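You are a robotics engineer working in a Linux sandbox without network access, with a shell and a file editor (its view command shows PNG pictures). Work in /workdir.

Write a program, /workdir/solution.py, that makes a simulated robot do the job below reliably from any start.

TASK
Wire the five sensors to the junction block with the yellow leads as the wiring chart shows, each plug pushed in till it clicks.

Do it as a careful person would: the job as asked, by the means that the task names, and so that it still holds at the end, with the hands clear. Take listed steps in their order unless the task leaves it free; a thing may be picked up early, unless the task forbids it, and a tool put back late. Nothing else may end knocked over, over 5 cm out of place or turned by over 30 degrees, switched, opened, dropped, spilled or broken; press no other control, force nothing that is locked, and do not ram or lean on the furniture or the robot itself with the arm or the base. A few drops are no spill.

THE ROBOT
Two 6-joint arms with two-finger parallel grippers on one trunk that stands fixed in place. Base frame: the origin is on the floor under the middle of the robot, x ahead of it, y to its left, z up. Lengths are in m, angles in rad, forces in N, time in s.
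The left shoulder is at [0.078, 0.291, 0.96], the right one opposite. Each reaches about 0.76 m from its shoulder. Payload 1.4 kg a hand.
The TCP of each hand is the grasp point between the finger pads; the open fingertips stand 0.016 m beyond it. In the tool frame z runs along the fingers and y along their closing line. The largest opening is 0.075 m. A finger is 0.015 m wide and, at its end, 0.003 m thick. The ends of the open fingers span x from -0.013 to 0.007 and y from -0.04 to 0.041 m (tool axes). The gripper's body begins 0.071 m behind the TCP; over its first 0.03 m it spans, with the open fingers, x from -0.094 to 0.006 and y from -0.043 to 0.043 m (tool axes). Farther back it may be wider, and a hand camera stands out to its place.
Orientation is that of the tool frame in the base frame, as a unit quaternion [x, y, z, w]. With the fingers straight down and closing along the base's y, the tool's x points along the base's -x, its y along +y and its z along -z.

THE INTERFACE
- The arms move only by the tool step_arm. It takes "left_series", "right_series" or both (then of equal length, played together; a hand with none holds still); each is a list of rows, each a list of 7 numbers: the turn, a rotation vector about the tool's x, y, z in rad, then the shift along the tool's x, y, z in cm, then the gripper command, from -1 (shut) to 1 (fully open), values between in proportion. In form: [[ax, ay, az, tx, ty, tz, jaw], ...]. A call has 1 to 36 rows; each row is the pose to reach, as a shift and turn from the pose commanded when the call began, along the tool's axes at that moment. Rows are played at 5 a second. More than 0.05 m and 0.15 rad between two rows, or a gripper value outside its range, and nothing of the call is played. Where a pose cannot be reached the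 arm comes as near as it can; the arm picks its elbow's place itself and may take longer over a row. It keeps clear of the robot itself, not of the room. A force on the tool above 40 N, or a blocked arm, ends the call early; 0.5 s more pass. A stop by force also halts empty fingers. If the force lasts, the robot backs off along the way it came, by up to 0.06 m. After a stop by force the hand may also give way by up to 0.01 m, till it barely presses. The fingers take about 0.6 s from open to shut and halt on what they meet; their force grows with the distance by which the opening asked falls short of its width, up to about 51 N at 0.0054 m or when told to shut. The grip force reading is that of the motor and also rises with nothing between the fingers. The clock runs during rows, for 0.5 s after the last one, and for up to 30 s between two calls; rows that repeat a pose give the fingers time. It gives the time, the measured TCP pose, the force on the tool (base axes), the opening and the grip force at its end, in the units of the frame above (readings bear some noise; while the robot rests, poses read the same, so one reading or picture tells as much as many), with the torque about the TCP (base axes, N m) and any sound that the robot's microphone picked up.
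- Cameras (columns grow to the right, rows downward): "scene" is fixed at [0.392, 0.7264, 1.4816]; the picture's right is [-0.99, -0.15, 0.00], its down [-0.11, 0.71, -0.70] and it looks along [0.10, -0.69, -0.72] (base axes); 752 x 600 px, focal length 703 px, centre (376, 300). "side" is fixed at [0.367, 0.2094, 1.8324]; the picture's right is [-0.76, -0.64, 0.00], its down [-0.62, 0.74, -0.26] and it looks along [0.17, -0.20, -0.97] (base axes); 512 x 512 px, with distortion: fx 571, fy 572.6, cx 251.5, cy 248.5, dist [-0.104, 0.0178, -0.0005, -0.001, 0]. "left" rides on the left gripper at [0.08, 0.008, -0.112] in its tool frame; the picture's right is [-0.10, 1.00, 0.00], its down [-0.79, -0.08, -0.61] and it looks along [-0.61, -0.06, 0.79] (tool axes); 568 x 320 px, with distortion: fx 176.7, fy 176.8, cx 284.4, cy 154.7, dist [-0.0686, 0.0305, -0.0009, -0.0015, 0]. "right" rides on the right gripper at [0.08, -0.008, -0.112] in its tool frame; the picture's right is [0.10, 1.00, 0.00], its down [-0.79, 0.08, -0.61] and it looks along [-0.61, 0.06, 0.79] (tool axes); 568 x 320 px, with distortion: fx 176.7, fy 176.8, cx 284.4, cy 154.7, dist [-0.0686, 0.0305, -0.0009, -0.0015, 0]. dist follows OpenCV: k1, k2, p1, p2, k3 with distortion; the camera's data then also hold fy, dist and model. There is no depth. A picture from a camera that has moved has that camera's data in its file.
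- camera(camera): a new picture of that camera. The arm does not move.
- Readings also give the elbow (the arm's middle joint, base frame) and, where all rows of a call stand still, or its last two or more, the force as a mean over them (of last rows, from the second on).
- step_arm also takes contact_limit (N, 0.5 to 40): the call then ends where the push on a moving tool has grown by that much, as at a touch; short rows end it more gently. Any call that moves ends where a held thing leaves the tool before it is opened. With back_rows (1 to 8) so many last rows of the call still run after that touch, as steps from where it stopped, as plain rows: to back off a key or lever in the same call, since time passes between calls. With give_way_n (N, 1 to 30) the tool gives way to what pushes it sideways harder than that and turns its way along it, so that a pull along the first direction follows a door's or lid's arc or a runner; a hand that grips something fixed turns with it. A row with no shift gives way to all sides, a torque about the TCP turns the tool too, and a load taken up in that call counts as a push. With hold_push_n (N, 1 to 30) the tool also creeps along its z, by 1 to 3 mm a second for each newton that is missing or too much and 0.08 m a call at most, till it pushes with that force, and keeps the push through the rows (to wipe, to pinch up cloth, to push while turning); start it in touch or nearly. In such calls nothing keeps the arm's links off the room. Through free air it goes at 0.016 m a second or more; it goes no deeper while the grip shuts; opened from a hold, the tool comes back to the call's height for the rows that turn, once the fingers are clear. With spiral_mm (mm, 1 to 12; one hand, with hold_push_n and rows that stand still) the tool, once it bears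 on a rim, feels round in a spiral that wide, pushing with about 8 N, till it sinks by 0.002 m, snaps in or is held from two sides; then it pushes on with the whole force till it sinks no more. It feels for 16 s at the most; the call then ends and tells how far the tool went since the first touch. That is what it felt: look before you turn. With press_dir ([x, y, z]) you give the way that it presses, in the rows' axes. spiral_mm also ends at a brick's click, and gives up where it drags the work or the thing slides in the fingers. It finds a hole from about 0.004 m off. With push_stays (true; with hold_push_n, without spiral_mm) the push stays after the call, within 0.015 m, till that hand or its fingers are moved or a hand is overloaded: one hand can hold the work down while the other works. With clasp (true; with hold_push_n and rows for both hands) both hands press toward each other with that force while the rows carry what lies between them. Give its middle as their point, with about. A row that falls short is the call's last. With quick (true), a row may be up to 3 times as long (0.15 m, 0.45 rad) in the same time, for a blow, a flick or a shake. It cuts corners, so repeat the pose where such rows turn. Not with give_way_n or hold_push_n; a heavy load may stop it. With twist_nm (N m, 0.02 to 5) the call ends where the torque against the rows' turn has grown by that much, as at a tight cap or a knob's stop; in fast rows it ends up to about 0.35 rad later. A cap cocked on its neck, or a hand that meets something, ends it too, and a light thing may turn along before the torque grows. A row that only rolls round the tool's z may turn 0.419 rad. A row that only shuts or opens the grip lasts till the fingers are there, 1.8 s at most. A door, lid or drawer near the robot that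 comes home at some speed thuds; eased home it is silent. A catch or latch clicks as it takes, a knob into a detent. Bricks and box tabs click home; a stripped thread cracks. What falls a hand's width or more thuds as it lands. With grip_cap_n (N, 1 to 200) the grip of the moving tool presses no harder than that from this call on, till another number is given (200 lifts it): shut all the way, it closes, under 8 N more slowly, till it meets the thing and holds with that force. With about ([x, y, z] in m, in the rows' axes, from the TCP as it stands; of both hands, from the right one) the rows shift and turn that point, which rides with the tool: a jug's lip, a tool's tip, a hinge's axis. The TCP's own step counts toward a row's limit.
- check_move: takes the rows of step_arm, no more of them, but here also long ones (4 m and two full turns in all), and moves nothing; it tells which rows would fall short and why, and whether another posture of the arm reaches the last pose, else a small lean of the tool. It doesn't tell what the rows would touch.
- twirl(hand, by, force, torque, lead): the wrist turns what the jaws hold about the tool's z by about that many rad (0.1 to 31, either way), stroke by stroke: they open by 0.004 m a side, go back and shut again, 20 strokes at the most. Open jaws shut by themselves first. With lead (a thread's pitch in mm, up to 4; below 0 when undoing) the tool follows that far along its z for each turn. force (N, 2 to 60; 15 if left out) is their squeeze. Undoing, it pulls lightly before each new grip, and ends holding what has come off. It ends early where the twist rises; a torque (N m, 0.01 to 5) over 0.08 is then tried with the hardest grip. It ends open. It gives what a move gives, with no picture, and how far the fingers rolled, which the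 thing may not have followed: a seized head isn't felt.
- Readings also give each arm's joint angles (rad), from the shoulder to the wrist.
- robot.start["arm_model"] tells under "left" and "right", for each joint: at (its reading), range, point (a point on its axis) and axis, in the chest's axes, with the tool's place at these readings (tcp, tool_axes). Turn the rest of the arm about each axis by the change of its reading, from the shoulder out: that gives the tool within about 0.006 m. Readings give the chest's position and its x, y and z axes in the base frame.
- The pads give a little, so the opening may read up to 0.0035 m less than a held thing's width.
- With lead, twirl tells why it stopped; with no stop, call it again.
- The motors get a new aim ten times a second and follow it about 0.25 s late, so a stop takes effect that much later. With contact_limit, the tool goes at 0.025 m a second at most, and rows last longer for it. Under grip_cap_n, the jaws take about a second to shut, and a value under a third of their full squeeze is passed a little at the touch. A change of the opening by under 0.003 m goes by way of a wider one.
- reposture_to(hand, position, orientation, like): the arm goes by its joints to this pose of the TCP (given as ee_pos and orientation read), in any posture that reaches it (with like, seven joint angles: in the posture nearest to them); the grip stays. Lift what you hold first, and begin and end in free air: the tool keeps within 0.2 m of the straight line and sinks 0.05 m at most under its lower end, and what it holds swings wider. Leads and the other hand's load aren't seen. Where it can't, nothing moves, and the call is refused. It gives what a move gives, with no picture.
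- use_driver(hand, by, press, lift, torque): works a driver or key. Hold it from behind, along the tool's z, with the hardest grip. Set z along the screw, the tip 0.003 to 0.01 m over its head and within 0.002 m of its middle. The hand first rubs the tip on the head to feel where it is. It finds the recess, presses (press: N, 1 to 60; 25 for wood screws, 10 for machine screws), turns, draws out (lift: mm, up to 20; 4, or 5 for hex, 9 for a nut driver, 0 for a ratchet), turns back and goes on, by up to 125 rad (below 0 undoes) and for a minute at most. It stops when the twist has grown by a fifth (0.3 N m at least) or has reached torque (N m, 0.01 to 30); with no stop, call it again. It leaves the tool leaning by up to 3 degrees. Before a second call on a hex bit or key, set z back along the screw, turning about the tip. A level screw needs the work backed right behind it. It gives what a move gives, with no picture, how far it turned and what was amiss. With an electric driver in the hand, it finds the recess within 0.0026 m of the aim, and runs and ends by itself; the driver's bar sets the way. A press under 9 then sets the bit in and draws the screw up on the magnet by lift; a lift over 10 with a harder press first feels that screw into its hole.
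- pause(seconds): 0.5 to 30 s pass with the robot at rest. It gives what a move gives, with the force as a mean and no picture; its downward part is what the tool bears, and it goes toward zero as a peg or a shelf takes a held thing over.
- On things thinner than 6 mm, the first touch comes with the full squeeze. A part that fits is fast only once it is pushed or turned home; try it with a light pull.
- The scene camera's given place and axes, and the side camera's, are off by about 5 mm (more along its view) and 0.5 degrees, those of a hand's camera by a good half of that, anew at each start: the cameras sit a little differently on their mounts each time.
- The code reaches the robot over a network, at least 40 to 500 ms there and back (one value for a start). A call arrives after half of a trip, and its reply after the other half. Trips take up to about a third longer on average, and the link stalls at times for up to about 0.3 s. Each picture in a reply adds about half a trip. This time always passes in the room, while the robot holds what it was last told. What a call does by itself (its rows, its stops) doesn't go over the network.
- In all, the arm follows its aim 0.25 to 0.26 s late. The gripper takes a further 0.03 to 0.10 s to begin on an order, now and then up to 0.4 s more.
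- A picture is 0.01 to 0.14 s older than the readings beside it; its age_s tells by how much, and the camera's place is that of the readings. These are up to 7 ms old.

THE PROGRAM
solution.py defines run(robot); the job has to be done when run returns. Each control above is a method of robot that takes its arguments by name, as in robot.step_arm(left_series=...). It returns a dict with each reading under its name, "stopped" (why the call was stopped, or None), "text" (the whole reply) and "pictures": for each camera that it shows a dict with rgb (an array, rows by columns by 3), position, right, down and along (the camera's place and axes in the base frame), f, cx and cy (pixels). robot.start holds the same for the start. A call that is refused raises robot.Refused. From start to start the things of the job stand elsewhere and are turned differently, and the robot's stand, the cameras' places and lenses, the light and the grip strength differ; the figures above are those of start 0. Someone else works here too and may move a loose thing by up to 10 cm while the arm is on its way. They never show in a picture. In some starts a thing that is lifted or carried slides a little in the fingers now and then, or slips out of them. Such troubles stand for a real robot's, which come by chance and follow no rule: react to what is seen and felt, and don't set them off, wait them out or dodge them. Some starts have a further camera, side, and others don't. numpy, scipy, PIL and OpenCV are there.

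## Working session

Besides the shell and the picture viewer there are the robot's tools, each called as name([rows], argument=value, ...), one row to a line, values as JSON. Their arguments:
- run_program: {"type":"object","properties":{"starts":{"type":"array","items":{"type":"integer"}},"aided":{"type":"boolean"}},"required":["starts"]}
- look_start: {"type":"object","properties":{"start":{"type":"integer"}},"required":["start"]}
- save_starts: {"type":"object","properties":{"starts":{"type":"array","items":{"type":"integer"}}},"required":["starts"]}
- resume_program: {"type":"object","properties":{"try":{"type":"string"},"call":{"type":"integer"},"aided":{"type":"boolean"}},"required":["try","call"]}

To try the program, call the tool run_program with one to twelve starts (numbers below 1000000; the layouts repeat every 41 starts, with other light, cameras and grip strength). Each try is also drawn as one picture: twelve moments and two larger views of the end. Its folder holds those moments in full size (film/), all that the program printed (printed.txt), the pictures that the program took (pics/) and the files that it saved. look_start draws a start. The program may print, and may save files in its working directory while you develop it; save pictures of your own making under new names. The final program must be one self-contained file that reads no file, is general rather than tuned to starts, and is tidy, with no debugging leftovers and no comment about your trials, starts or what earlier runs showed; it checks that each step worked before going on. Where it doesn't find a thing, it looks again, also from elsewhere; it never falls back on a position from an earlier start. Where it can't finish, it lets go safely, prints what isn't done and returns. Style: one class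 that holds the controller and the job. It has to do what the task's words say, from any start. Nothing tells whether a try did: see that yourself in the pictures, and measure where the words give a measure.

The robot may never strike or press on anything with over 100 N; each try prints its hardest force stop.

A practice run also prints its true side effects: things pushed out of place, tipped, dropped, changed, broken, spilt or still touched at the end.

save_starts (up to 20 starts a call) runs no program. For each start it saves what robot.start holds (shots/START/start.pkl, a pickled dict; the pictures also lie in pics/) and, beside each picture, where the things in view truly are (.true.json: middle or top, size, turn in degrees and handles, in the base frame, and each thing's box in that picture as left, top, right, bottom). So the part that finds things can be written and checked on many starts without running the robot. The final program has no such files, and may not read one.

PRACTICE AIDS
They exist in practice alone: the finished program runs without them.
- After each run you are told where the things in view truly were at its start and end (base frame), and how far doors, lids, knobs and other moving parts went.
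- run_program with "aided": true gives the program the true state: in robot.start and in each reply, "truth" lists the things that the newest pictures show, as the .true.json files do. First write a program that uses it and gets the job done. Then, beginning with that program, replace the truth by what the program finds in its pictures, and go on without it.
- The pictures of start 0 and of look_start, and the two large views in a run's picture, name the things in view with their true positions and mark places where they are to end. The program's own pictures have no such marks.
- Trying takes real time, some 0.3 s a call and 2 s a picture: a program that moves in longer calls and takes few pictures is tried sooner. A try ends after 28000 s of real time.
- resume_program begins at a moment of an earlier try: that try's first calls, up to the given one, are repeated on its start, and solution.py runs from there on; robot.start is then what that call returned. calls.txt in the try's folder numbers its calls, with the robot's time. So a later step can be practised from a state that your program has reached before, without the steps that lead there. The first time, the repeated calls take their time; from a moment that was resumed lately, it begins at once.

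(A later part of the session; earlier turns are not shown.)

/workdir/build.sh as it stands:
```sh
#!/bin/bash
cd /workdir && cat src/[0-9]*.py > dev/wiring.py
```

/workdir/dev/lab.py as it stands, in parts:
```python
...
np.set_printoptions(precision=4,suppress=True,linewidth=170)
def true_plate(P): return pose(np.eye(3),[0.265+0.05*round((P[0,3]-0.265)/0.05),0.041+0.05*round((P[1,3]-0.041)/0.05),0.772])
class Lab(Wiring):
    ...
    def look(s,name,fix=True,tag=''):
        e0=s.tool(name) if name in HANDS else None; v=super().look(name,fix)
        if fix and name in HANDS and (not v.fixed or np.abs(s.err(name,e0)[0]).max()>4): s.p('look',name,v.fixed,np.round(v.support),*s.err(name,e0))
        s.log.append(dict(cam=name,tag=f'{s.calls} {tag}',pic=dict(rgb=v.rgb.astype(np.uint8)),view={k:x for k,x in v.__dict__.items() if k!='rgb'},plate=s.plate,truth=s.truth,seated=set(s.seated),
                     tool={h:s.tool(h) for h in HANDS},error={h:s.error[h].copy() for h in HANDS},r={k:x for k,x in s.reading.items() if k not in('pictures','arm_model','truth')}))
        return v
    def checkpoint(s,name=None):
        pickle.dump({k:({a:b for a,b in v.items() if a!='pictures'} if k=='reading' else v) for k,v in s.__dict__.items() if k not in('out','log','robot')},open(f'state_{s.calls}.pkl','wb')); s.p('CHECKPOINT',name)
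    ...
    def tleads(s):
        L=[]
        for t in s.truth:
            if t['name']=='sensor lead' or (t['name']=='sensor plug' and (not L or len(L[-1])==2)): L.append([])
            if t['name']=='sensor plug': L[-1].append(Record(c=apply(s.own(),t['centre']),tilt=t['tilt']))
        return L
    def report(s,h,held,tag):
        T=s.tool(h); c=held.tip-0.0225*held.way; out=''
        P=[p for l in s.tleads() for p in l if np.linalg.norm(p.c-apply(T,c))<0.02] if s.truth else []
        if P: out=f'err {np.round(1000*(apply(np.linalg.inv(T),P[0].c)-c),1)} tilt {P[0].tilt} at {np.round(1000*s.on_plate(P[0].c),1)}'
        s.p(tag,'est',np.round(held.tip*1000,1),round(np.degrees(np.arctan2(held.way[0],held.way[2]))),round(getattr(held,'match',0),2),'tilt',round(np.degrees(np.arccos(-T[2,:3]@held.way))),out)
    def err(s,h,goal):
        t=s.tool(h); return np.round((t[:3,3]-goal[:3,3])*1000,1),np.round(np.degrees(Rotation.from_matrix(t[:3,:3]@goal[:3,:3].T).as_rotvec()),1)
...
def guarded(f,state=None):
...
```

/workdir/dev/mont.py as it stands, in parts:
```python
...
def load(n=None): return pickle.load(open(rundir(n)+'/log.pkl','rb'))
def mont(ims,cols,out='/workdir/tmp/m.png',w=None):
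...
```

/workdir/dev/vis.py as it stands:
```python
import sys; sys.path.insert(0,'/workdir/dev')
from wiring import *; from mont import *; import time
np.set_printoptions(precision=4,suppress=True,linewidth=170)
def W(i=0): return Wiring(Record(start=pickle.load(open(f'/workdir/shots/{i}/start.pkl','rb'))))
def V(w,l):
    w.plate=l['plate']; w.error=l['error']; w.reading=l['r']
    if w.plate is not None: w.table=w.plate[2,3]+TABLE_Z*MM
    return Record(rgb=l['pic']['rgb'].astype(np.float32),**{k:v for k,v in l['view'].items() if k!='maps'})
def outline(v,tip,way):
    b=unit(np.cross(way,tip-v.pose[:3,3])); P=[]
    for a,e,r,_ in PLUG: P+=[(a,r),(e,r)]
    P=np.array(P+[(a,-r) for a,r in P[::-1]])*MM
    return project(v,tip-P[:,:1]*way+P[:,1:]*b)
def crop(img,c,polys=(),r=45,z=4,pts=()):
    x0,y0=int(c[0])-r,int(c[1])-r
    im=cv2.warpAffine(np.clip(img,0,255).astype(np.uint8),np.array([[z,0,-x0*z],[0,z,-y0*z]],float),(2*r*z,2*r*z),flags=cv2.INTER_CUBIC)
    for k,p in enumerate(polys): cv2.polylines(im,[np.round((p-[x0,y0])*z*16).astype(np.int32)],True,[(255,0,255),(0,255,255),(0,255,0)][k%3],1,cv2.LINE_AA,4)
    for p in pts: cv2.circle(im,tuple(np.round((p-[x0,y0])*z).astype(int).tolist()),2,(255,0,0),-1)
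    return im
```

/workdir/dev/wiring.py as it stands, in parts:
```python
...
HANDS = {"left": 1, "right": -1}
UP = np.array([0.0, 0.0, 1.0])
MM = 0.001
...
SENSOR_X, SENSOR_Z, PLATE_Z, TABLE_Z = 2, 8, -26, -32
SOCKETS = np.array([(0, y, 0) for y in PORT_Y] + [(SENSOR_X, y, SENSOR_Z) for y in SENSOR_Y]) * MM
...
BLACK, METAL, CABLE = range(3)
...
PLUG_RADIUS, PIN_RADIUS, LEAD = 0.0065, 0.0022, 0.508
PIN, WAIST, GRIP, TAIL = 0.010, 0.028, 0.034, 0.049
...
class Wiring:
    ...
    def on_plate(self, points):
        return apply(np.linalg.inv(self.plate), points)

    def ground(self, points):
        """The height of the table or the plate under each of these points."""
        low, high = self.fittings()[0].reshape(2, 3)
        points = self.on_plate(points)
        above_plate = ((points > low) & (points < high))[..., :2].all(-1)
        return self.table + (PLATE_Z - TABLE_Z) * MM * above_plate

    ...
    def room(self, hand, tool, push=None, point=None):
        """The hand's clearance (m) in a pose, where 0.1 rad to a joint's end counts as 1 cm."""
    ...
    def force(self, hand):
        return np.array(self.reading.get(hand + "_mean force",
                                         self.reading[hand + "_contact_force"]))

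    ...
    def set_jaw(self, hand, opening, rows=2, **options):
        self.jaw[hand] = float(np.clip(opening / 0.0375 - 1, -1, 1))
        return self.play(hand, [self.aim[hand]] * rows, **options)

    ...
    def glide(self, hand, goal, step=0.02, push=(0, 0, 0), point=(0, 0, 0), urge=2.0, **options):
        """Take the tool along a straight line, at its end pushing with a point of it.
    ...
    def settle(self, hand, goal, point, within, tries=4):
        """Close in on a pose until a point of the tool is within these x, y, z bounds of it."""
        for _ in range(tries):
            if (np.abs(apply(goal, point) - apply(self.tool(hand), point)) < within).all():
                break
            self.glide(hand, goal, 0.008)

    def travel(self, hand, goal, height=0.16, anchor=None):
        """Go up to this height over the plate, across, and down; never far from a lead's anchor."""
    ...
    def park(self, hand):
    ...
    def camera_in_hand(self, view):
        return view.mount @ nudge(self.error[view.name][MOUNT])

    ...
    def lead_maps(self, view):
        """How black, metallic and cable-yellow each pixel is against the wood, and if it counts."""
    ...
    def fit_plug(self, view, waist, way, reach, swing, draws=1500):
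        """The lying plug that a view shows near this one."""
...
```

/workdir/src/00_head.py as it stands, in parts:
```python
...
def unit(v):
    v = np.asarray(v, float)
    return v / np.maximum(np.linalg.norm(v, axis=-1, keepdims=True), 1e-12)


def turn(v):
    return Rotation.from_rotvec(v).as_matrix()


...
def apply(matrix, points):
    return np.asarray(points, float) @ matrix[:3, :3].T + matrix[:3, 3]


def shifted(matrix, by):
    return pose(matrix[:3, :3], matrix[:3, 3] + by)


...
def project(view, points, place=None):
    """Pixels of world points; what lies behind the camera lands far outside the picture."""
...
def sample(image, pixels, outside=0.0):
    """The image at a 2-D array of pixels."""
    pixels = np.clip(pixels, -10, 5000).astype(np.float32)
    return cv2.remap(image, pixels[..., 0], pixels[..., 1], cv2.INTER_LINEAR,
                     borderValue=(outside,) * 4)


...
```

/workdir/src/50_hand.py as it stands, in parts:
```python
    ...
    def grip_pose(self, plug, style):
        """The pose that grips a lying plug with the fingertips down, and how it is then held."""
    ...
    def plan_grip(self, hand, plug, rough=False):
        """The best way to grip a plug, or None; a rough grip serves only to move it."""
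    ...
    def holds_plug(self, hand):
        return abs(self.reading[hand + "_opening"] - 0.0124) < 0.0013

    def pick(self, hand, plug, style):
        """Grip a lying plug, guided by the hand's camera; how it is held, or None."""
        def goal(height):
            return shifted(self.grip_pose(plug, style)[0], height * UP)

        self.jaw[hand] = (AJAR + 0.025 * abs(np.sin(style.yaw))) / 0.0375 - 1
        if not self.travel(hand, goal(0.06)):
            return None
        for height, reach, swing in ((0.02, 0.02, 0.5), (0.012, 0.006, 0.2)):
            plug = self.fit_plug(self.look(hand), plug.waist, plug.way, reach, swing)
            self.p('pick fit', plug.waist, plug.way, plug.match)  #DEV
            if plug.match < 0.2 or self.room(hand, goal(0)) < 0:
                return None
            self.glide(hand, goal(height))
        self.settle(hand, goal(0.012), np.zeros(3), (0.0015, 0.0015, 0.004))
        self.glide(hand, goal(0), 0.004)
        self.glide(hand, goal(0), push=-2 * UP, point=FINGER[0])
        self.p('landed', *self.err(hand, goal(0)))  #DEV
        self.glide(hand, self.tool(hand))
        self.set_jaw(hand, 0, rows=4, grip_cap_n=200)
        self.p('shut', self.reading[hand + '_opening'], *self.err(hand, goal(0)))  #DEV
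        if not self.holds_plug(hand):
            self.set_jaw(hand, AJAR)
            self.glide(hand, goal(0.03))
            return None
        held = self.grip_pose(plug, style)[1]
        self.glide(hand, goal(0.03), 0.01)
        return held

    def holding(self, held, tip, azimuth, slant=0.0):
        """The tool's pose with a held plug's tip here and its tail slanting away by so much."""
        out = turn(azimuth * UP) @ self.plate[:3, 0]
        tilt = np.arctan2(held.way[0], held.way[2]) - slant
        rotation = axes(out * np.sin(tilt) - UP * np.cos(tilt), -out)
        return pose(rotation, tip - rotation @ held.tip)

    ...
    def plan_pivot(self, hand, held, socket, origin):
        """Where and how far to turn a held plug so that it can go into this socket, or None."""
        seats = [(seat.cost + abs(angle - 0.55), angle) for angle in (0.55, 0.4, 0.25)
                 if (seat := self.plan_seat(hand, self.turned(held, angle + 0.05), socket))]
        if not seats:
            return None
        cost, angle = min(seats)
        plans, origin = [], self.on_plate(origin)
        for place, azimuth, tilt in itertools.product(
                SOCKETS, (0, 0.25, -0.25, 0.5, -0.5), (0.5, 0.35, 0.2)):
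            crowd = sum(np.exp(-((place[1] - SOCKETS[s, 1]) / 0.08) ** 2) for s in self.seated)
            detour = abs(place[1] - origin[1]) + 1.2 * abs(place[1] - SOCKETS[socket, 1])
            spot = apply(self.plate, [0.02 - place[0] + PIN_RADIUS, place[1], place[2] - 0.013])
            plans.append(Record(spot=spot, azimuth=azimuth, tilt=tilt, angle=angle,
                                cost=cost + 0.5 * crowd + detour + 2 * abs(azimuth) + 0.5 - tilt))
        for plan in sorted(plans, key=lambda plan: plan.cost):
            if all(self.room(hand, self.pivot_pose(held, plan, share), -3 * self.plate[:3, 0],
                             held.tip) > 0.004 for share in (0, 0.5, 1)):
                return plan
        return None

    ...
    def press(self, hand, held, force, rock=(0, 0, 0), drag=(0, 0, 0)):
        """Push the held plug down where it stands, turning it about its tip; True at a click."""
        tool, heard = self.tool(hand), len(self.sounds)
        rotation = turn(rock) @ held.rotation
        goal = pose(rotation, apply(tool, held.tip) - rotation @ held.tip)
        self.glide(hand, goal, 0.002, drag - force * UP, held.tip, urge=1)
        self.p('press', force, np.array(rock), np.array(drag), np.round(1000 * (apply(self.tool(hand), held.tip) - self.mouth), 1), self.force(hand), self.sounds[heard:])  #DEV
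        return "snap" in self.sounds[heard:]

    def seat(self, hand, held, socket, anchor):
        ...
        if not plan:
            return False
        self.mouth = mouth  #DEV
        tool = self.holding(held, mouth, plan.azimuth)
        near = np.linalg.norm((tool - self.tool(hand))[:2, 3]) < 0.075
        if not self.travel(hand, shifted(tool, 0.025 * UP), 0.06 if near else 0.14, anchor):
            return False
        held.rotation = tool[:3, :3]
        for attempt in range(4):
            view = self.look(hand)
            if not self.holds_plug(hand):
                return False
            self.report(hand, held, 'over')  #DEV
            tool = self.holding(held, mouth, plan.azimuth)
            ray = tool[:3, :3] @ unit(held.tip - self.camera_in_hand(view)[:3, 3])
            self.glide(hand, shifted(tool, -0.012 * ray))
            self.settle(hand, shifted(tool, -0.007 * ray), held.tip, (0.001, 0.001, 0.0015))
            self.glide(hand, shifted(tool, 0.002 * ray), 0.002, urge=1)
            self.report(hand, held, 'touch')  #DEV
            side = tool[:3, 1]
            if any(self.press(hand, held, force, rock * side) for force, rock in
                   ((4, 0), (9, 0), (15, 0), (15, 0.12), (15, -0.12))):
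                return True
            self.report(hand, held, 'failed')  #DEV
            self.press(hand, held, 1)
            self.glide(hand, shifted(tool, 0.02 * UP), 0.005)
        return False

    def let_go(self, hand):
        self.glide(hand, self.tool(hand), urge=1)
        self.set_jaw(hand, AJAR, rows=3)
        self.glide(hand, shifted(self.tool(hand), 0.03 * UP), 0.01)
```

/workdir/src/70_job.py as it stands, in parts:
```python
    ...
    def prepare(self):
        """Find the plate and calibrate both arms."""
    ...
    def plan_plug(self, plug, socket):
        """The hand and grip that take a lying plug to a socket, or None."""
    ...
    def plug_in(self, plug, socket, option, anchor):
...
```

```bash
cd /workdir && python - <<'E'
s=open('src/50_hand.py').read()
a=s.index("        self.glide(hand, goal(0), 0.004)\n"); b=s.index('    def holding')
s=s[:a]+'''        self.glide(hand, goal(-0.002), 0.004)
        self.p('landed', *self.err(hand, goal(0)), self.force(hand))  #DEV
        self.set_jaw(hand, 0, rows=4, grip_cap_n=200)
        self.p('shut', self.reading[hand + '_opening'], *self.err(hand, goal(0)))  #DEV
        if not self.holds_plug(hand):
            self.let_go(hand)
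            return None
        held = self.grip_pose(plug, style)[1]
        held.tip = held.tip + held.way * ((goal(0) - self.tool(hand))[:3, 3] @ plug.way)
        self.glide(hand, goal(0.03), 0.01)
        return held

'''+s[b:]
a=s.index("        for attempt in range(4):"); b=s.index('    def let_go')
s=s[:a]+'''        side = tool[:3, 1]
        for ahead, aside in ((0, 0), (0, 0), (2.5, 0), (-2.5, 0), (0, 2.5), (0, -2.5)):
            view = self.look(hand)
            if not self.holds_plug(hand):
                return False
            self.report(hand, held, 'over')  #DEV
            aim = mouth + (ahead * np.cross(side, UP) + aside * side) * MM
            tool = self.holding(held, aim, plan.azimuth)
            down = unit(tool[:3, :3] @ unit(held.tip - self.camera_in_hand(view)[:3, 3]) - UP)
            self.glide(hand, shifted(tool, -0.008 * down))
            self.settle(hand, shifted(tool, -0.005 * down), held.tip, (0.001, 0.001, 0.002))
            self.glide(hand, shifted(tool, 0.002 * down), 0.002, urge=1)
            self.look(hand, False); self.report(hand, held, 'touch')  #DEV
            if any(self.press(hand, held, force, rock * side) for force, rock in
                   ((4, 0), (9, 0), (15, 0), (15, 0.12), (15, -0.12))):
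                return True
            self.look(hand, False); self.report(hand, held, 'failed')  #DEV
            self.press(hand, held, 1)
            self.glide(hand, shifted(tool, 0.02 * UP), 0.005)
        return False

'''+s[b:]
s=s.replace("seat.cost + abs(angle - 0.55), angle) for angle in (0.55, 0.4, 0.25)","seat.cost + abs(angle - 0.45), angle) for angle in (0.6, 0.45, 0.32, 0.2)")
s=s.replace("self.p('press', force, np.array(rock), np.array(drag),","self.p('press', force, round(np.linalg.norm(rock), 2),")
open('src/50_hand.py','w').write(s)
s=open('src/70_job.py').read()
s+='''
    def clutter(self, view, plugs):
        """How much lies on the table around each of these places for a plug."""
        around = np.array(list(itertools.product(np.arange(-0.04, 0.031, 0.005),
                                                 np.arange(-0.024, 0.025, 0.003))))
        points = [plug.waist + around @ [plug.way, np.cross(UP, plug.way)] for plug in plugs]
        maps = sample(self.lead_maps(view), project(view, points), 1.0)
        return (maps[..., CABLE] + maps[..., BLACK]).mean(1)

    def plan_shift(self, plug, socket, other, view):
        """A hand and a rough grip to move a plug, and a place from which it can be plugged in."""
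        plain = Record(yaw=0, tilt=0.42, lean=0, hover=0, back=GRIP)
        places = [Record(waist=apply(self.plate, [x, y, TABLE_Z * MM + PLUG_RADIUS]),
                         way=turn(angle * UP) @ self.plate[:3, 0])
                  for x in (0.085, 0.11, 0.14, 0.17) for y in np.arange(-0.36, 0.41, 0.04)
                  for angle in np.radians(np.arange(75, 286, 15))]
        places = [place for place in places if np.linalg.norm(place.waist - other) < 0.9 * LEAD
                  or np.linalg.norm(place.waist - other) < np.linalg.norm(plug.waist - other)]
        held = self.grip_pose(places[0], plain)[1]
        able = [hand for hand in HANDS if self.plan_pivot(hand, held, socket, plug.waist)]
        styles = {hand: self.plan_grip(hand, plug, rough=True) for hand in HANDS}
        movers = sorted((hand for hand in HANDS if styles[hand]), key=lambda h: styles[h].cost)
        for place, clutter in zip(places, self.clutter(view, places)):
            place.cost = (4 * np.linalg.norm(place.waist - plug.waist) + 10 * clutter
                          - 0.3 * place.way @ (plug.way + unit(place.waist - other)))
        for place in sorted(places, key=lambda place: place.cost)[:600 * bool(movers)]:
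            askew = [Record(waist=place.waist, way=turn(a * UP) @ place.way) for a in (0.3, -0.3)]
            if not any(all(self.room(hand, self.grip_pose(p, plain)[0]) > 0.005 for p in askew)
                       for hand in able):
                continue
            for hand in movers:
                style = Record(**{**vars(styles[hand]), "lean": 0, "hover": 0,
                                  "yaw": np.pi * round(styles[hand].yaw / np.pi)})
                goal = self.grip_pose(place, style)[0]
                if self.room(hand, goal) > 0.004:
                    return Record(hand=hand, style=styles[hand], goal=goal, place=place)
        return None

    def shift(self, plug, plan, anchor):
        """Take a plug to a better place on the table."""
        if not self.pick(plan.hand, plug, plan.style):
            return False
        self.travel(plan.hand, shifted(plan.goal, 0.03 * UP), 0.02, anchor)
        self.look(plan.hand)
        self.glide(plan.hand, plan.goal, 0.008)
        self.let_go(plan.hand)
        return True
'''
open('src/70_job.py','w').write(s)
E
sed -i 's/0.041+0.05\*round((P\[1,3\]-0.041)/0.04+0.05*round((P[1,3]-0.04)/' dev/lab.py; ./build.sh
cat > solution.py <<'E'
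import sys; sys.path.insert(0,'/workdir/dev')
from lab import *
def survey(w):
    for h in HANDS: w.park(h)
    if 'side' in w.cams: w.look('side',tag='survey')
    v=w.look('scene',tag='survey'); L=w.tleads()
    for l in L:
        for p in l:
            p.up=p.tilt<20 and p.c[2]>w.table+0.04; p.z=p.c[2]-w.table
            f=w.fit_plug(v,p.c,w.plate[:3,1],0.006,np.pi); p.way=f.way; p.waist=f.waist; p.waist[2]=w.ground(p.waist)+PLUG_RADIUS
    w.checkpoint(); return v,L
def job(w):
    w.cams=list(w.robot.start['pictures']); w.p(w.prepare())
    for sensor,port in [(7,0),(8,4),(6,3),(5,1),(9,2)]:
        anchor=None
        for socket in (port,sensor):
            for k in range(4):
                v,L=survey(w); L=[l for l in L if len(l)==2]
                if anchor is None:
                    l=min([l for l in L if not(l[0].up or l[1].up)],key=lambda l:l[0].waist[0]+l[1].waist[0]); p=min(l,key=lambda p:p.waist[1]*SOCKETS[sensor,1])
                else: l=[l for l in L if l[0].up!=l[1].up][0]; p=l[int(l[0].up)]
                q=[x for x in l if x is not p][0]
                o=w.plan_plug(p,socket); w.p('PLUG',socket,w.on_plate(p.waist),p.way,p.z,o)
                if not o:
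                    o=w.plan_shift(p,socket,q.c,v); w.p('SHIFT',o and (o.hand,o.style,w.on_plate(o.place.waist),o.place.way))
                    if not o: return
                    w.shift(p,o,anchor)
                elif w.plug_in(p,socket,o,anchor): break
            else: return
            anchor=apply(w.plate,SOCKETS[socket]+0.04*UP)
    survey(w)
run=guarded(job)
E
```

```text
(no output)
```

run_program(starts=[2,7,12,18], aided=true)

```text
start 2: the program ran to its end; ended at 432 s after 275 calls; force stops 0; side effects: none; picture: runs/022_start2/film.png
truly, at the start (base frame, m): sensor lead middle [0.504, 0.098, 0.743]; sensor plug middle [0.524, 0.374, 0.747], turned -3.0 degrees; sensor plug middle [0.484, -0.179, 0.747], turned -4.0 degrees; sensor lead middle [0.549, -0.028, 0.743]; sensor plug middle [0.552, 0.249, 0.747], turned 0.0 degrees; sensor plug middle [0.545, -0.305, 0.747], turned 0.0 degrees; sensor lead middle [0.581, 0.048, 0.743]; sensor plug middle [0.59, 0.325, 0.747], turned -95.0 degrees; sensor plug middle [0.577, -0.229, 0.747], turned 0.0 degrees; sensor lead middle [0.601, -0.053, 0.743]; sensor plug middle [0.631, 0.223, 0.747], turned 2.0 degrees; sensor plug middle [0.577, -0.329, 0.747], turned -3.0 degrees; sensor lead middle [0.597, 0.137, 0.745]; sensor plug middle [0.564, 0.412, 0.747], turned -169.0 degrees; sensor plug middle [0.658, -0.131, 0.747], turned 18.0 degrees
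truly, at the end (base frame, m): sensor lead middle [0.502, 0.137, 0.822]; sensor plug middle [0.417, 0.205, 0.794], turned -90.0 degrees; sensor plug middle [0.414, 0.124, 0.785], turned 179.0 degrees; sensor lead middle [0.511, -0.051, 0.8]; sensor plug middle [0.415, -0.044, 0.786], turned 0.0 degrees; sensor plug middle [0.406, -0.161, 0.791], turned -87.0 degrees; sensor lead middle [0.581, 0.048, 0.743]; sensor plug middle [0.59, 0.325, 0.747], turned -94.0 degrees; sensor plug middle [0.576, -0.229, 0.747], turned 5.0 degrees; sensor lead middle [0.601, -0.053, 0.743]; sensor plug middle [0.631, 0.223, 0.747], turned 0.0 degrees; sensor plug middle [0.577, -0.329, 0.747], turned -3.0 degrees; sensor lead middle [0.597, 0.137, 0.745]; sensor plug middle [0.564, 0.412, 0.747], turned -169.0 degrees; sensor plug middle [0.658, -0.131, 0.747], turned 18.0 degrees; foot bush middle [0.397, -0.508, 0.755], turned 180.0 degrees

start 7: the program ran to its end; ended at 549 s after 333 calls; force stops 1, the hardest at 40 N; side effects: sw lead5 a on the floor; sw lead5 b on the floor; sw lead3 a is still touched; picture: runs/022_start7/film.png
truly, at the start (base frame, m): sensor lead middle [0.396, 0.021, 0.743]; sensor plug middle [0.425, 0.296, 0.747], turned -103.0 degrees; sensor plug middle [0.387, -0.256, 0.747], turned 167.0 degrees; sensor lead middle [0.413, 0.147, 0.743]; sensor plug middle [0.394, 0.424, 0.747], turned 7.0 degrees; sensor plug middle [0.432, -0.129, 0.747], turned 12.0 degrees; sensor lead middle [0.47, 0.097, 0.743]; sensor plug middle [0.477, 0.373, 0.747], turned 3.0 degrees; sensor plug middle [0.477, -0.178, 0.747], turned -3.0 degrees; sensor lead middle [0.517, 0.032, 0.743]; sensor plug middle [0.498, 0.306, 0.747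], turned -2.0 degrees; sensor plug middle [0.539, -0.242, 0.747], turned 10.0 degrees; sensor lead middle [0.517, 0.138, 0.745]; sensor plug middle [0.444, 0.403, 0.747], turned 7.0 degrees; sensor plug middle [0.568, -0.13, 0.747], turned 3.0 degrees; spacer sleeve middle [0.342, -0.458, 0.767], turned 180.0 degrees
truly, at the end (base frame, m): sensor lead middle [0.393, 0.171, 0.843]; sensor plug middle [0.316, 0.255, 0.793], turned -180.0 degrees; sensor plug middle [0.315, 0.174, 0.786], turned -123.0 degrees; sensor lead middle [0.384, 0.015, 0.824]; sensor plug middle [0.315, 0.007, 0.785], turned 45.0 degrees; sensor plug middle [0.317, -0.095, 0.794], turned -1.0 degrees; sensor lead middle [0.297, 0.277, 0.791]; sensor plug middle [0.375, 0.479, 0.772], turned -12.0 degrees; sensor plug middle [0.314, 0.05, 0.786], turned 140.0 degrees; sensor lead middle [0.509, 0.036, 0.743]; sensor plug middle [0.452, 0.304, 0.747], turned 32.0 degrees; sensor plug middle [0.538, -0.239, 0.747], turned 15.0 degrees; foot bush middle [0.297, -0.503, 0.755], turned 180.0 degrees; foot bush middle [0.297, -0.458, 0.755], turned 180.0 degrees; guide bush middle [0.297, -0.548, 0.753], turned 180.0 degrees; spacer sleeve middle [0.342, -0.503, 0.767], turned 180.0 degrees

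start 12: the program ran to its end; ended at 235 s after 141 calls; force stops 0; side effects: none; picture: runs/022_start12/film.png
truly, at the start (base frame, m): sensor lead middle [0.321, 0.075, 0.743]; sensor plug middle [0.32, 0.352, 0.747], turned 1.0 degrees; sensor plug middle [0.323, -0.203, 0.747], turned 1.0 degrees; sensor lead middle [0.386, 0.045, 0.743]; sensor plug middle [0.386, 0.322, 0.747], turned 6.0 degrees; sensor plug middle [0.379, -0.232, 0.747], turned 1.0 degrees; sensor lead middle [0.403, 0.217, 0.743]; sensor plug middle [0.373, 0.493, 0.747], turned 9.0 degrees; sensor plug middle [0.435, -0.058, 0.747], turned -82.0 degrees; sensor lead middle [0.437, 0.139, 0.743]; sensor plug middle [0.458, 0.415, 0.747], turned -4.0 degrees; sensor plug middle [0.416, -0.138, 0.747], turned 0.0 degrees; sensor lead middle [0.526, 0.046, 0.743]; sensor plug middle [0.49, 0.321, 0.747], turned 8.0 degrees; sensor plug middle [0.562, -0.229, 0.747], turned 8.0 degrees; wiring chart middle [0.655, 0.17, 0.873], turned -81.0 degrees
truly, at the end (base frame, m): sensor lead middle [0.378, 0.291, 0.754]; sensor plug middle [0.314, 0.343, 0.747], turned 12.0 degrees; sensor plug middle [0.264, 0.213, 0.779], turned 156.0 degrees; sensor lead middle [0.386, 0.045, 0.743]; sensor plug middle [0.386, 0.322, 0.747], turned 83.0 degrees; sensor plug middle [0.379, -0.232, 0.747], turned 2.0 degrees; sensor lead middle [0.403, 0.217, 0.743]; sensor plug middle [0.373, 0.493, 0.747], turned 8.0 degrees; sensor plug middle [0.435, -0.058, 0.747], turned -82.0 degrees; sensor lead middle [0.437, 0.139, 0.743]; sensor plug middle [0.458, 0.415, 0.747], turned 31.0 degrees; sensor plug middle [0.416, -0.138, 0.747], turned -2.0 degrees; sensor lead middle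 [0.526, 0.046, 0.743]; sensor plug middle [0.49, 0.321, 0.747], turned 8.0 degrees; sensor plug middle [0.562, -0.229, 0.747], turned 8.0 degrees; foot bush middle [0.247, -0.453, 0.755], turned 180.0 degrees

start 18: the program ran to its end; ended at 652 s after 404 calls; force stops 1, the hardest at 40 N; side effects: none; picture: runs/022_start18/film.png
truly, at the start (base frame, m): sensor lead middle [0.446, 0.021, 0.743]; sensor plug middle [0.455, 0.298, 0.747], turned -3.0 degrees; sensor plug middle [0.439, -0.256, 0.747], turned -2.0 degrees; sensor lead middle [0.449, 0.052, 0.744]; sensor plug middle [0.397, 0.324, 0.747], turned -93.0 degrees; sensor plug middle [0.519, -0.214, 0.747], turned -71.0 degrees; sensor lead middle [0.564, -0.13, 0.745]; sensor plug middle [0.503, 0.139, 0.747], turned -164.0 degrees; sensor plug middle [0.61, -0.403, 0.747], turned 11.0 degrees; sensor lead middle [0.518, -0.15, 0.744]; sensor plug middle [0.556, 0.123, 0.747], turned -116.0 degrees; sensor plug middle [0.472, -0.422, 0.747], turned -12.0 degrees; sensor lead middle [0.541, 0.028, 0.744]; sensor plug middle [0.524, 0.304, 0.747], turned -1.0 degrees; sensor plug middle [0.551, -0.249, 0.747], turned -169.0 degrees; foot bush middle [0.347, -0.608, 0.755], turned 180.0 degrees
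truly, at the end (base frame, m): sensor lead middle [0.408, -0.015, 0.815]; sensor plug middle [0.366, 0.105, 0.793], turned -180.0 degrees; sensor plug middle [0.364, 0.024, 0.785], turned 180.0 degrees; sensor lead middle [0.42, -0.113, 0.814]; sensor plug middle [0.364, -0.144, 0.785], turned 1.0 degrees; sensor plug middle [0.367, -0.245, 0.794], turned -90.0 degrees; sensor lead middle [0.563, -0.13, 0.745]; sensor plug middle [0.504, 0.141, 0.747], turned -165.0 degrees; sensor plug middle [0.61, -0.403, 0.747], turned 10.0 degrees; sensor lead middle [0.461, 0.036, 0.784]; sensor plug middle [0.387, 0.213, 0.753], turned -79.0 degrees; sensor plug middle [0.364, -0.102, 0.785], turned 168.0 degrees; sensor lead middle [0.52, 0.042, 0.75]; sensor plug middle [0.539, 0.313, 0.747], turned -175.0 degrees; sensor plug middle [0.538, -0.228, 0.747], turned 9.0 degrees; foot bush middle [0.347, -0.608, 0.755], turned 180.0 degrees
```

```bash
cd /workdir && cat > dev/sv.py <<'E'
import sys; sys.path.insert(0,'/workdir/dev')
from vis import *
# montage of survey pictures, cropped to the work area
ims=[]
for r in sys.argv[3:]:
    r,_,sel=r.partition(':'); L=[l for l in load(r) if l['cam']==sys.argv[1] and l['plate'] is not None]; w=W(0)
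    if sel: L=[L[i] for i in eval(sel)]
    for l in L:
        v=V(w,l); p=project(v,apply(w.plate,[(x,y,z) for x in(-0.08,0.27) for y in(-0.38,0.42) for z in(-0.03,0.05)])); a=np.maximum(p.min(0),0).astype(int); b=p.max(0).astype(int)
        ims.append(lab(l['pic']['rgb'][a[1]:b[1],a[0]:b[0]],r+' '+l['tag']))
mont(ims,int(sys.argv[2]),w=min(1900//int(sys.argv[2]),700))
E
python dev/sv.py scene 5 '22_2:range(1,5)' '22_7:range(1,7)' '22_18:range(1,6)'; for s in 2 7 12 18; do echo == $s; grep -E 'PLUG|SHIFT|>>|failed|shut|Error' runs/022_start$s/out.txt | sed 's/hover=0.0, //; s/style=//' | cut -c1-150; done
```

```text
== 2
[22 55s] PLUG 0 [ 0.0699 -0.212  -0.0255] [-0.0966 -0.9953  0.    ] 0.007 (hand='right', (yaw=(0.0), tilt=0.42, lean=0, back=0.034, cost=(0.0)), cost=
[33 76s] shut 0.0122 [-1.4 -1.8  0.9] [-0.2  0.1 -0.2]
[62 115s]    >> step_arm heard: snap
[68 128s] PLUG 7 [ 0.1176  0.3251 -0.0255] [-0.019   0.9998  0.    ] 0.007 (hand='left', (yaw=(0.0), tilt=0.42, lean=0, back=0.034, cost=(0.0)), cost=
[76 143s] shut 0.0122 [-0.7 -0.9  1.7] [ 0.4  0.  -0.4]
[103 182s]    >> step_arm heard: snap
[109 193s] PLUG 4 [ 0.1396  0.2064 -0.0255] [0.039  0.9992 0.    ] 0.007 (hand='left', (yaw=(0.0), tilt=0.42, lean=0, back=0.034, cost=(0.0)), cost=(0
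[118 211s] shut 0.0122 [2.  0.1 0.8] [-0.1 -0.5 -0. ]
[149 252s]    >> step_arm heard: snap
[155 264s] PLUG 8 [ 0.1466 -0.3165 -0.0255] [ 0.1321 -0.9912  0.    ] 0.007 (hand='right', (yaw=(0.0), tilt=0.42, lean=0, back=0.034, cost=(0.0)), cos
[166 284s] shut 0.0122 [0.7 0.5 0.3] [0.  0.1 0.2]
[195 325s] failed est [13.4 -0.1 41.2] 20 0.13 tilt 7 err [ 1.6 -1.1 -4.4] tilt 41 at [ -11. -189.   25.]
[211 345s] failed est [13.4 -0.1 41.2] 20 0.13 tilt 7 err [ 0.7 -0.9 -4.3] tilt 43 at [ -17. -191.   24.]
[225 362s] failed est [13.4 -0.1 41.2] 20 0.13 tilt 7 err [ 1.2 -1.5 -5.9] tilt 48 at [ -20. -193.   23.]
[240 381s] failed est [13.4 -0.1 41.2] 20 0.13 tilt 7 err [ 1.5 -1.4 -7.9] tilt 60 at [ -23. -194.   20.]
[253 398s] failed est [13.4 -0.1 41.2] 20 0.13 tilt 7 err [ 1.3 -1.4 -9.1] tilt 61 at [ -28. -193.   20.]
[267 416s] failed est [13.4 -0.1 41.2] 20 0.13 tilt 6 err [ 2.3  0.4 -8.5] tilt 62 at [ -48. -203.   11.]
[275 432s] PLUG 8 [-0.004  -0.2001 -0.0195] [-0.9933 -0.1155  0.    ] 0.051 None
[275 432s] SHIFT None
== 7
[22 55s] PLUG 0 [ 0.0722 -0.3405 -0.0255] [-0.0382 -0.9993  0.    ] 0.007 (hand='right', (yaw=(0.0), tilt=0.42, lean=0, back=0.034, cost=(0.0)), cost=
[31 72s] shut 0.0122 [-1.7 -1.2  1.9] [-0.1  0.4 -0.2]
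[62 115s] failed est [20.6 -0.3 36. ] 35 0.32 tilt 7 err [-9.  -1.3  2.4] tilt 3 at [ 0. 88. 22.]
[78 136s] failed est [20.6 -0.3 36. ] 35 0.32 tilt 7 err [-10.4  -3.3   1.2] tilt 3 at [ 1. 86. 22.]
[93 156s] failed est [20.6 -0.3 36. ] 35 0.32 tilt 7 err [-10.2  -3.8   1.8] tilt 3 at [ 2. 88. 22.]
[107 174s]    >> step_arm heard: snap
[113 187s] PLUG 7 [ 0.1062  0.1952 -0.0255] [-0.7189  0.6951  0.    ] 0.007 (hand='left', (yaw=(0.0), tilt=0.42, lean=0, back=0.034, cost=(0.0)), cost
[120 200s] shut 0.0122 [-0.6 -0.7  1. ] [ 0.2  0.  -0.3]
[147 234s]    >> step_arm heard: snap
[153 246s] PLUG 4 [ 0.0786  0.3384 -0.0255] [-0.0373  0.9993  0.    ] 0.007 (hand='left', (yaw=(0.0), tilt=0.42, lean=0, back=0.034, cost=(0.0)), cost
[161 260s] shut 0.0124 [ 0.2 -0.   1.1] [ 0.   0.1 -0.1]
[188 296s]    >> step_arm left hand out of reach, approached as far as the arm can: row 3 (row 3: the arm would meet the robot's body; short by 0.007 
[191 300s]    >> step_arm left hand out of reach, approached as far as the arm can: row 3 (row 3: the arm would meet the robot's body; short by 0.005 
[191 300s]    >> step_arm heard: snap
[198 312s] PLUG 8 [ 0.13   -0.2072 -0.0255] [ 0.1305 -0.9914  0.    ] 0.007 (hand='right', (yaw=(0.0), tilt=0.42, lean=0, back=0.034, cost=(0.0)), cos
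[206 328s] shut 0.0124 [-2.8 -1.6 -1.5] [-0.4  0.7  0.3]
[236 366s]    >> step_arm heard: snap
[242 377s] PLUG 3 [ 0.1616 -0.2619 -0.0255] [-0.0045 -1.      0.    ] 0.007 (hand='right', (yaw=(0.0), tilt=0.42, lean=0, back=0.034, cost=(0.0)), cos
[249 392s] shut 0.0122 [-0.4 -0.4 -1.4] [-0.2  0.   0. ]
[277 432s]    >> step_arm heard: snap
[283 446s] PLUG 6 [ 0.1753  0.1578 -0.0255] [0.1147 0.9934 0.    ] 0.007 (hand='left', (yaw=(0.0), tilt=0.42, lean=0, back=0.034, cost=(0.0)), cost=(0
[290 460s] shut 0.0034 [3.7 0.7 4.8] [ 0.7 -1.  -0.3]
[296 472s] PLUG 6 [ 0.1809  0.1746 -0.0255] [-0.0105  0.9999  0.    ] 0.007 (hand='left', (yaw=(0.0), tilt=0.42, lean=0, back=0.034, cost=(0.0)), cost
[305 487s]    >> step_arm stopped in row 1 (left hand): the force on the tool passed its limit at 40 N (the readings are from after the stop); the com
[306 489s] shut 0.0072 [-2.3  2.6  0.4] [ 0.6  0.4 -0. ]
[312 501s] PLUG 6 [-0.1286  0.4324 -0.0255] [ 0.9576 -0.2881  0.    ] 0.246 (hand='left', (yaw=(0.0), tilt=0.42, lean=0, back=0.034, cost=(0.0)), cost
[316 511s]    >> step_arm heard: thud, thud
[319 520s] PLUG 6 [-0.1076  0.404  -0.0255] [0.8287 0.5598 0.    ] 0.007 None
[319 520s] SHIFT ('left', (yaw=(3.141592653589793), tilt=0.1, lean=0, back=0.028, cost=(1.8369701987210297e-16)), ([ 0.085 ,  0.4   , -0.0255]), ([-0.
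[326 532s] shut 0.0124 [-1.2  2.3  1.9] [0.6 0.2 0.1]
== 12
[23 59s] PLUG 0 [ 0.058  -0.3444 -0.0255] [-0.0071 -1.      0.    ] 0.007 (hand='right', (yaw=(0.0), tilt=0.42, lean=0, back=0.034, cost=(0.0)), cost=
[30 75s] shut 0.0123 [-1.4 -1.7 -2.3] [-0.2  0.3 -0.1]
[62 122s] failed est [15.  -0.9 35.4] 33 0.27 tilt 6 err [-3.4  0.8 -5.3] tilt 27 at [-4. 76. 20.]
[75 139s] failed est [15.  -0.9 35.4] 33 0.27 tilt 7 err [-3.9  0.2 -6.6] tilt 28 at [-4. 73. 20.]
[90 159s] failed est [15.  -0.9 35.4] 33 0.27 tilt 7 err [-3.9 -0.  -5.7] tilt 30 at [-2. 78. 19.]
[105 179s] failed est [15.  -0.9 35.4] 33 0.27 tilt 7 err [-3.7 -0.2 -7.3] tilt 38 at [-5. 71. 18.]
[118 197s] failed est [15.  -0.9 35.4] 33 0.27 tilt 8 err [ -3.9  -0.3 -11.2] tilt 51 at [-6. 72. 15.]
[133 218s] failed est [15.  -0.9 35.4] 33 0.27 tilt 8 err [ -3.1   0.1 -12.7] tilt 59 at [-8. 56. 12.]
[141 234s] PLUG 0 [ 0.0016  0.0768 -0.0195] [-0.39   -0.9208  0.    ] 0.039 None
[141 234s] SHIFT None
== 18
[22 54s] PLUG 0 [ 0.0759 -0.1899 -0.0255] [-0.0179 -0.9998  0.    ] 0.007 (hand='right', (yaw=(0.0), tilt=0.42, lean=0, back=0.034, cost=(0.0)), cost=
[30 71s] shut 0.0122 [-0.1  0.4  1.8] [-0.2 -0.2  0. ]
[60 112s]    >> step_arm heard: snap
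[66 125s] PLUG 7 [ 0.1142  0.3246 -0.0255] [0.2044 0.9789 0.    ] 0.007 (hand='left', (yaw=(0.0), tilt=0.42, lean=0, back=0.034, cost=(0.0)), cost=(0.
[75 143s] shut 0.0122 [-1.4  0.4  0.7] [0.2 0.2 0.1]
[107 186s] failed est [14.   0.  39.8] 24 0.36 tilt 6 err [-7.1  1.4  3.2] tilt 1 at [  4. 163.  30.]
[121 202s]    >> step_arm heard: snap
[127 214s] PLUG 4 [ 0.0313  0.3874 -0.0255] [-0.2103  0.9776  0.    ] 0.007 (hand='left', (yaw=(0.25), tilt=0.42, lean=0, back=0.034, cost=(0.37110593
[136 230s] shut 0.0122 [-1.2 -0.   2.5] [ 0.2  0.3 -0.1]
[162 268s]    >> step_arm heard: snap
[168 281s] PLUG 8 [ 0.151  -0.1228 -0.0255] [ 0.1994 -0.9799  0.    ] 0.007 (hand='right', (yaw=(0.0), tilt=0.42, lean=0, back=0.034, cost=(0.0)), cos
[175 297s] shut 0.0122 [-0.4 -0.9  1.5] [-1.   0.4  0.3]
[208 343s]    >> step_arm heard: snap
[214 353s] PLUG 3 [ 0.11   -0.3567 -0.0255] [-0.112  -0.9937  0.    ] 0.007 (hand='right', (yaw=(0.0), tilt=0.42, lean=0, back=0.034, cost=(0.0)), cos
[221 367s] shut 0.0119 [-0.  -0.4  0.9] [-0.   0.3  0.2]
[251 410s]    >> step_arm right hand out of reach, approached as far as the arm can: row 6 (row 6: the arm would meet the robot's body; short by 0.007
[251 410s]    >> step_arm heard: snap
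[258 422s] PLUG 6 [ 0.2073  0.134  -0.0255] [0.1304 0.9915 0.    ] 0.007 (hand='left', (yaw=(0.0), tilt=0.15, lean=-0.26, back=0.034, cost=(0.66)), co
[267 438s] shut 0.013 [-2.7  1.6 -2.4] [0.5 0.4 0. ]
[294 477s] failed est [27.6  0.3 21.5] 68 0.21 tilt 6 err [-3.3  2.1  4.7] tilt 6 at [  3. 236.  25.]
[309 498s] failed est [27.6  0.3 21.5] 68 0.21 tilt 6 err [-3.3  2.5  4.2] tilt 6 at [  2. 236.  25.]
[324 519s] failed est [27.6  0.3 21.5] 68 0.21 tilt 6 err [-3.5  2.3  4.8] tilt 6 at [  3. 236.  25.]
[338 538s] failed est [27.6  0.3 21.5] 68 0.21 tilt 7 err [-3.2  1.9  3.6] tilt 5 at [ -1. 232.  30.]
[354 560s] failed est [27.6  0.3 21.5] 68 0.21 tilt 6 err [-3.3  2.2  4.4] tilt 6 at [  3. 236.  25.]
[369 581s] failed est [27.6  0.3 21.5] 68 0.21 tilt 7 err [-3.1  1.7  3.9] tilt 6 at [  3. 230.  30.]
[377 596s] PLUG 6 [ 0.0319  0.2731 -0.0195] [-0.466   0.8848  0.    ] 0.017 None
[377 596s] SHIFT ('left', (yaw=(0.0), tilt=0.1, lean=0.26, back=0.028, cost=(0.39)), ([ 0.085 ,  0.32  , -0.0255]), ([-0.5049,  0.8632,  0.    ]))
[388 616s]    >> step_arm stopped in row 2 (left hand): the force on the tool passed its limit at 40 N (the readings are from after the stop); the com
[389 619s] shut 0.0 [-9.5 -4.8 -1.5] [-1.3  2.4  1. ]
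[395 628s] PLUG 6 [ 0.0316  0.277  -0.0195] [ 0.6725 -0.7401  0.    ] 0.013 None
[395 628s] SHIFT ('left', (yaw=(3.141592653589793), tilt=0.1, lean=0.26, back=0.028, cost=(0.3900000000000002)), ([ 0.11  ,  0.32  , -0.0255]), ([-0.0
[402 644s] PLUG 6 [ 0.0305  0.2786 -0.0195] [ 0.6672 -0.7449  0.    ] 0.013 None
[402 644s] SHIFT ('left', (yaw=(3.141592653589793), tilt=0.1, lean=0.26, back=0.028, cost=(0.3900000000000002)), ([ 0.11  ,  0.32  , -0.0255]), ([-0.0
```

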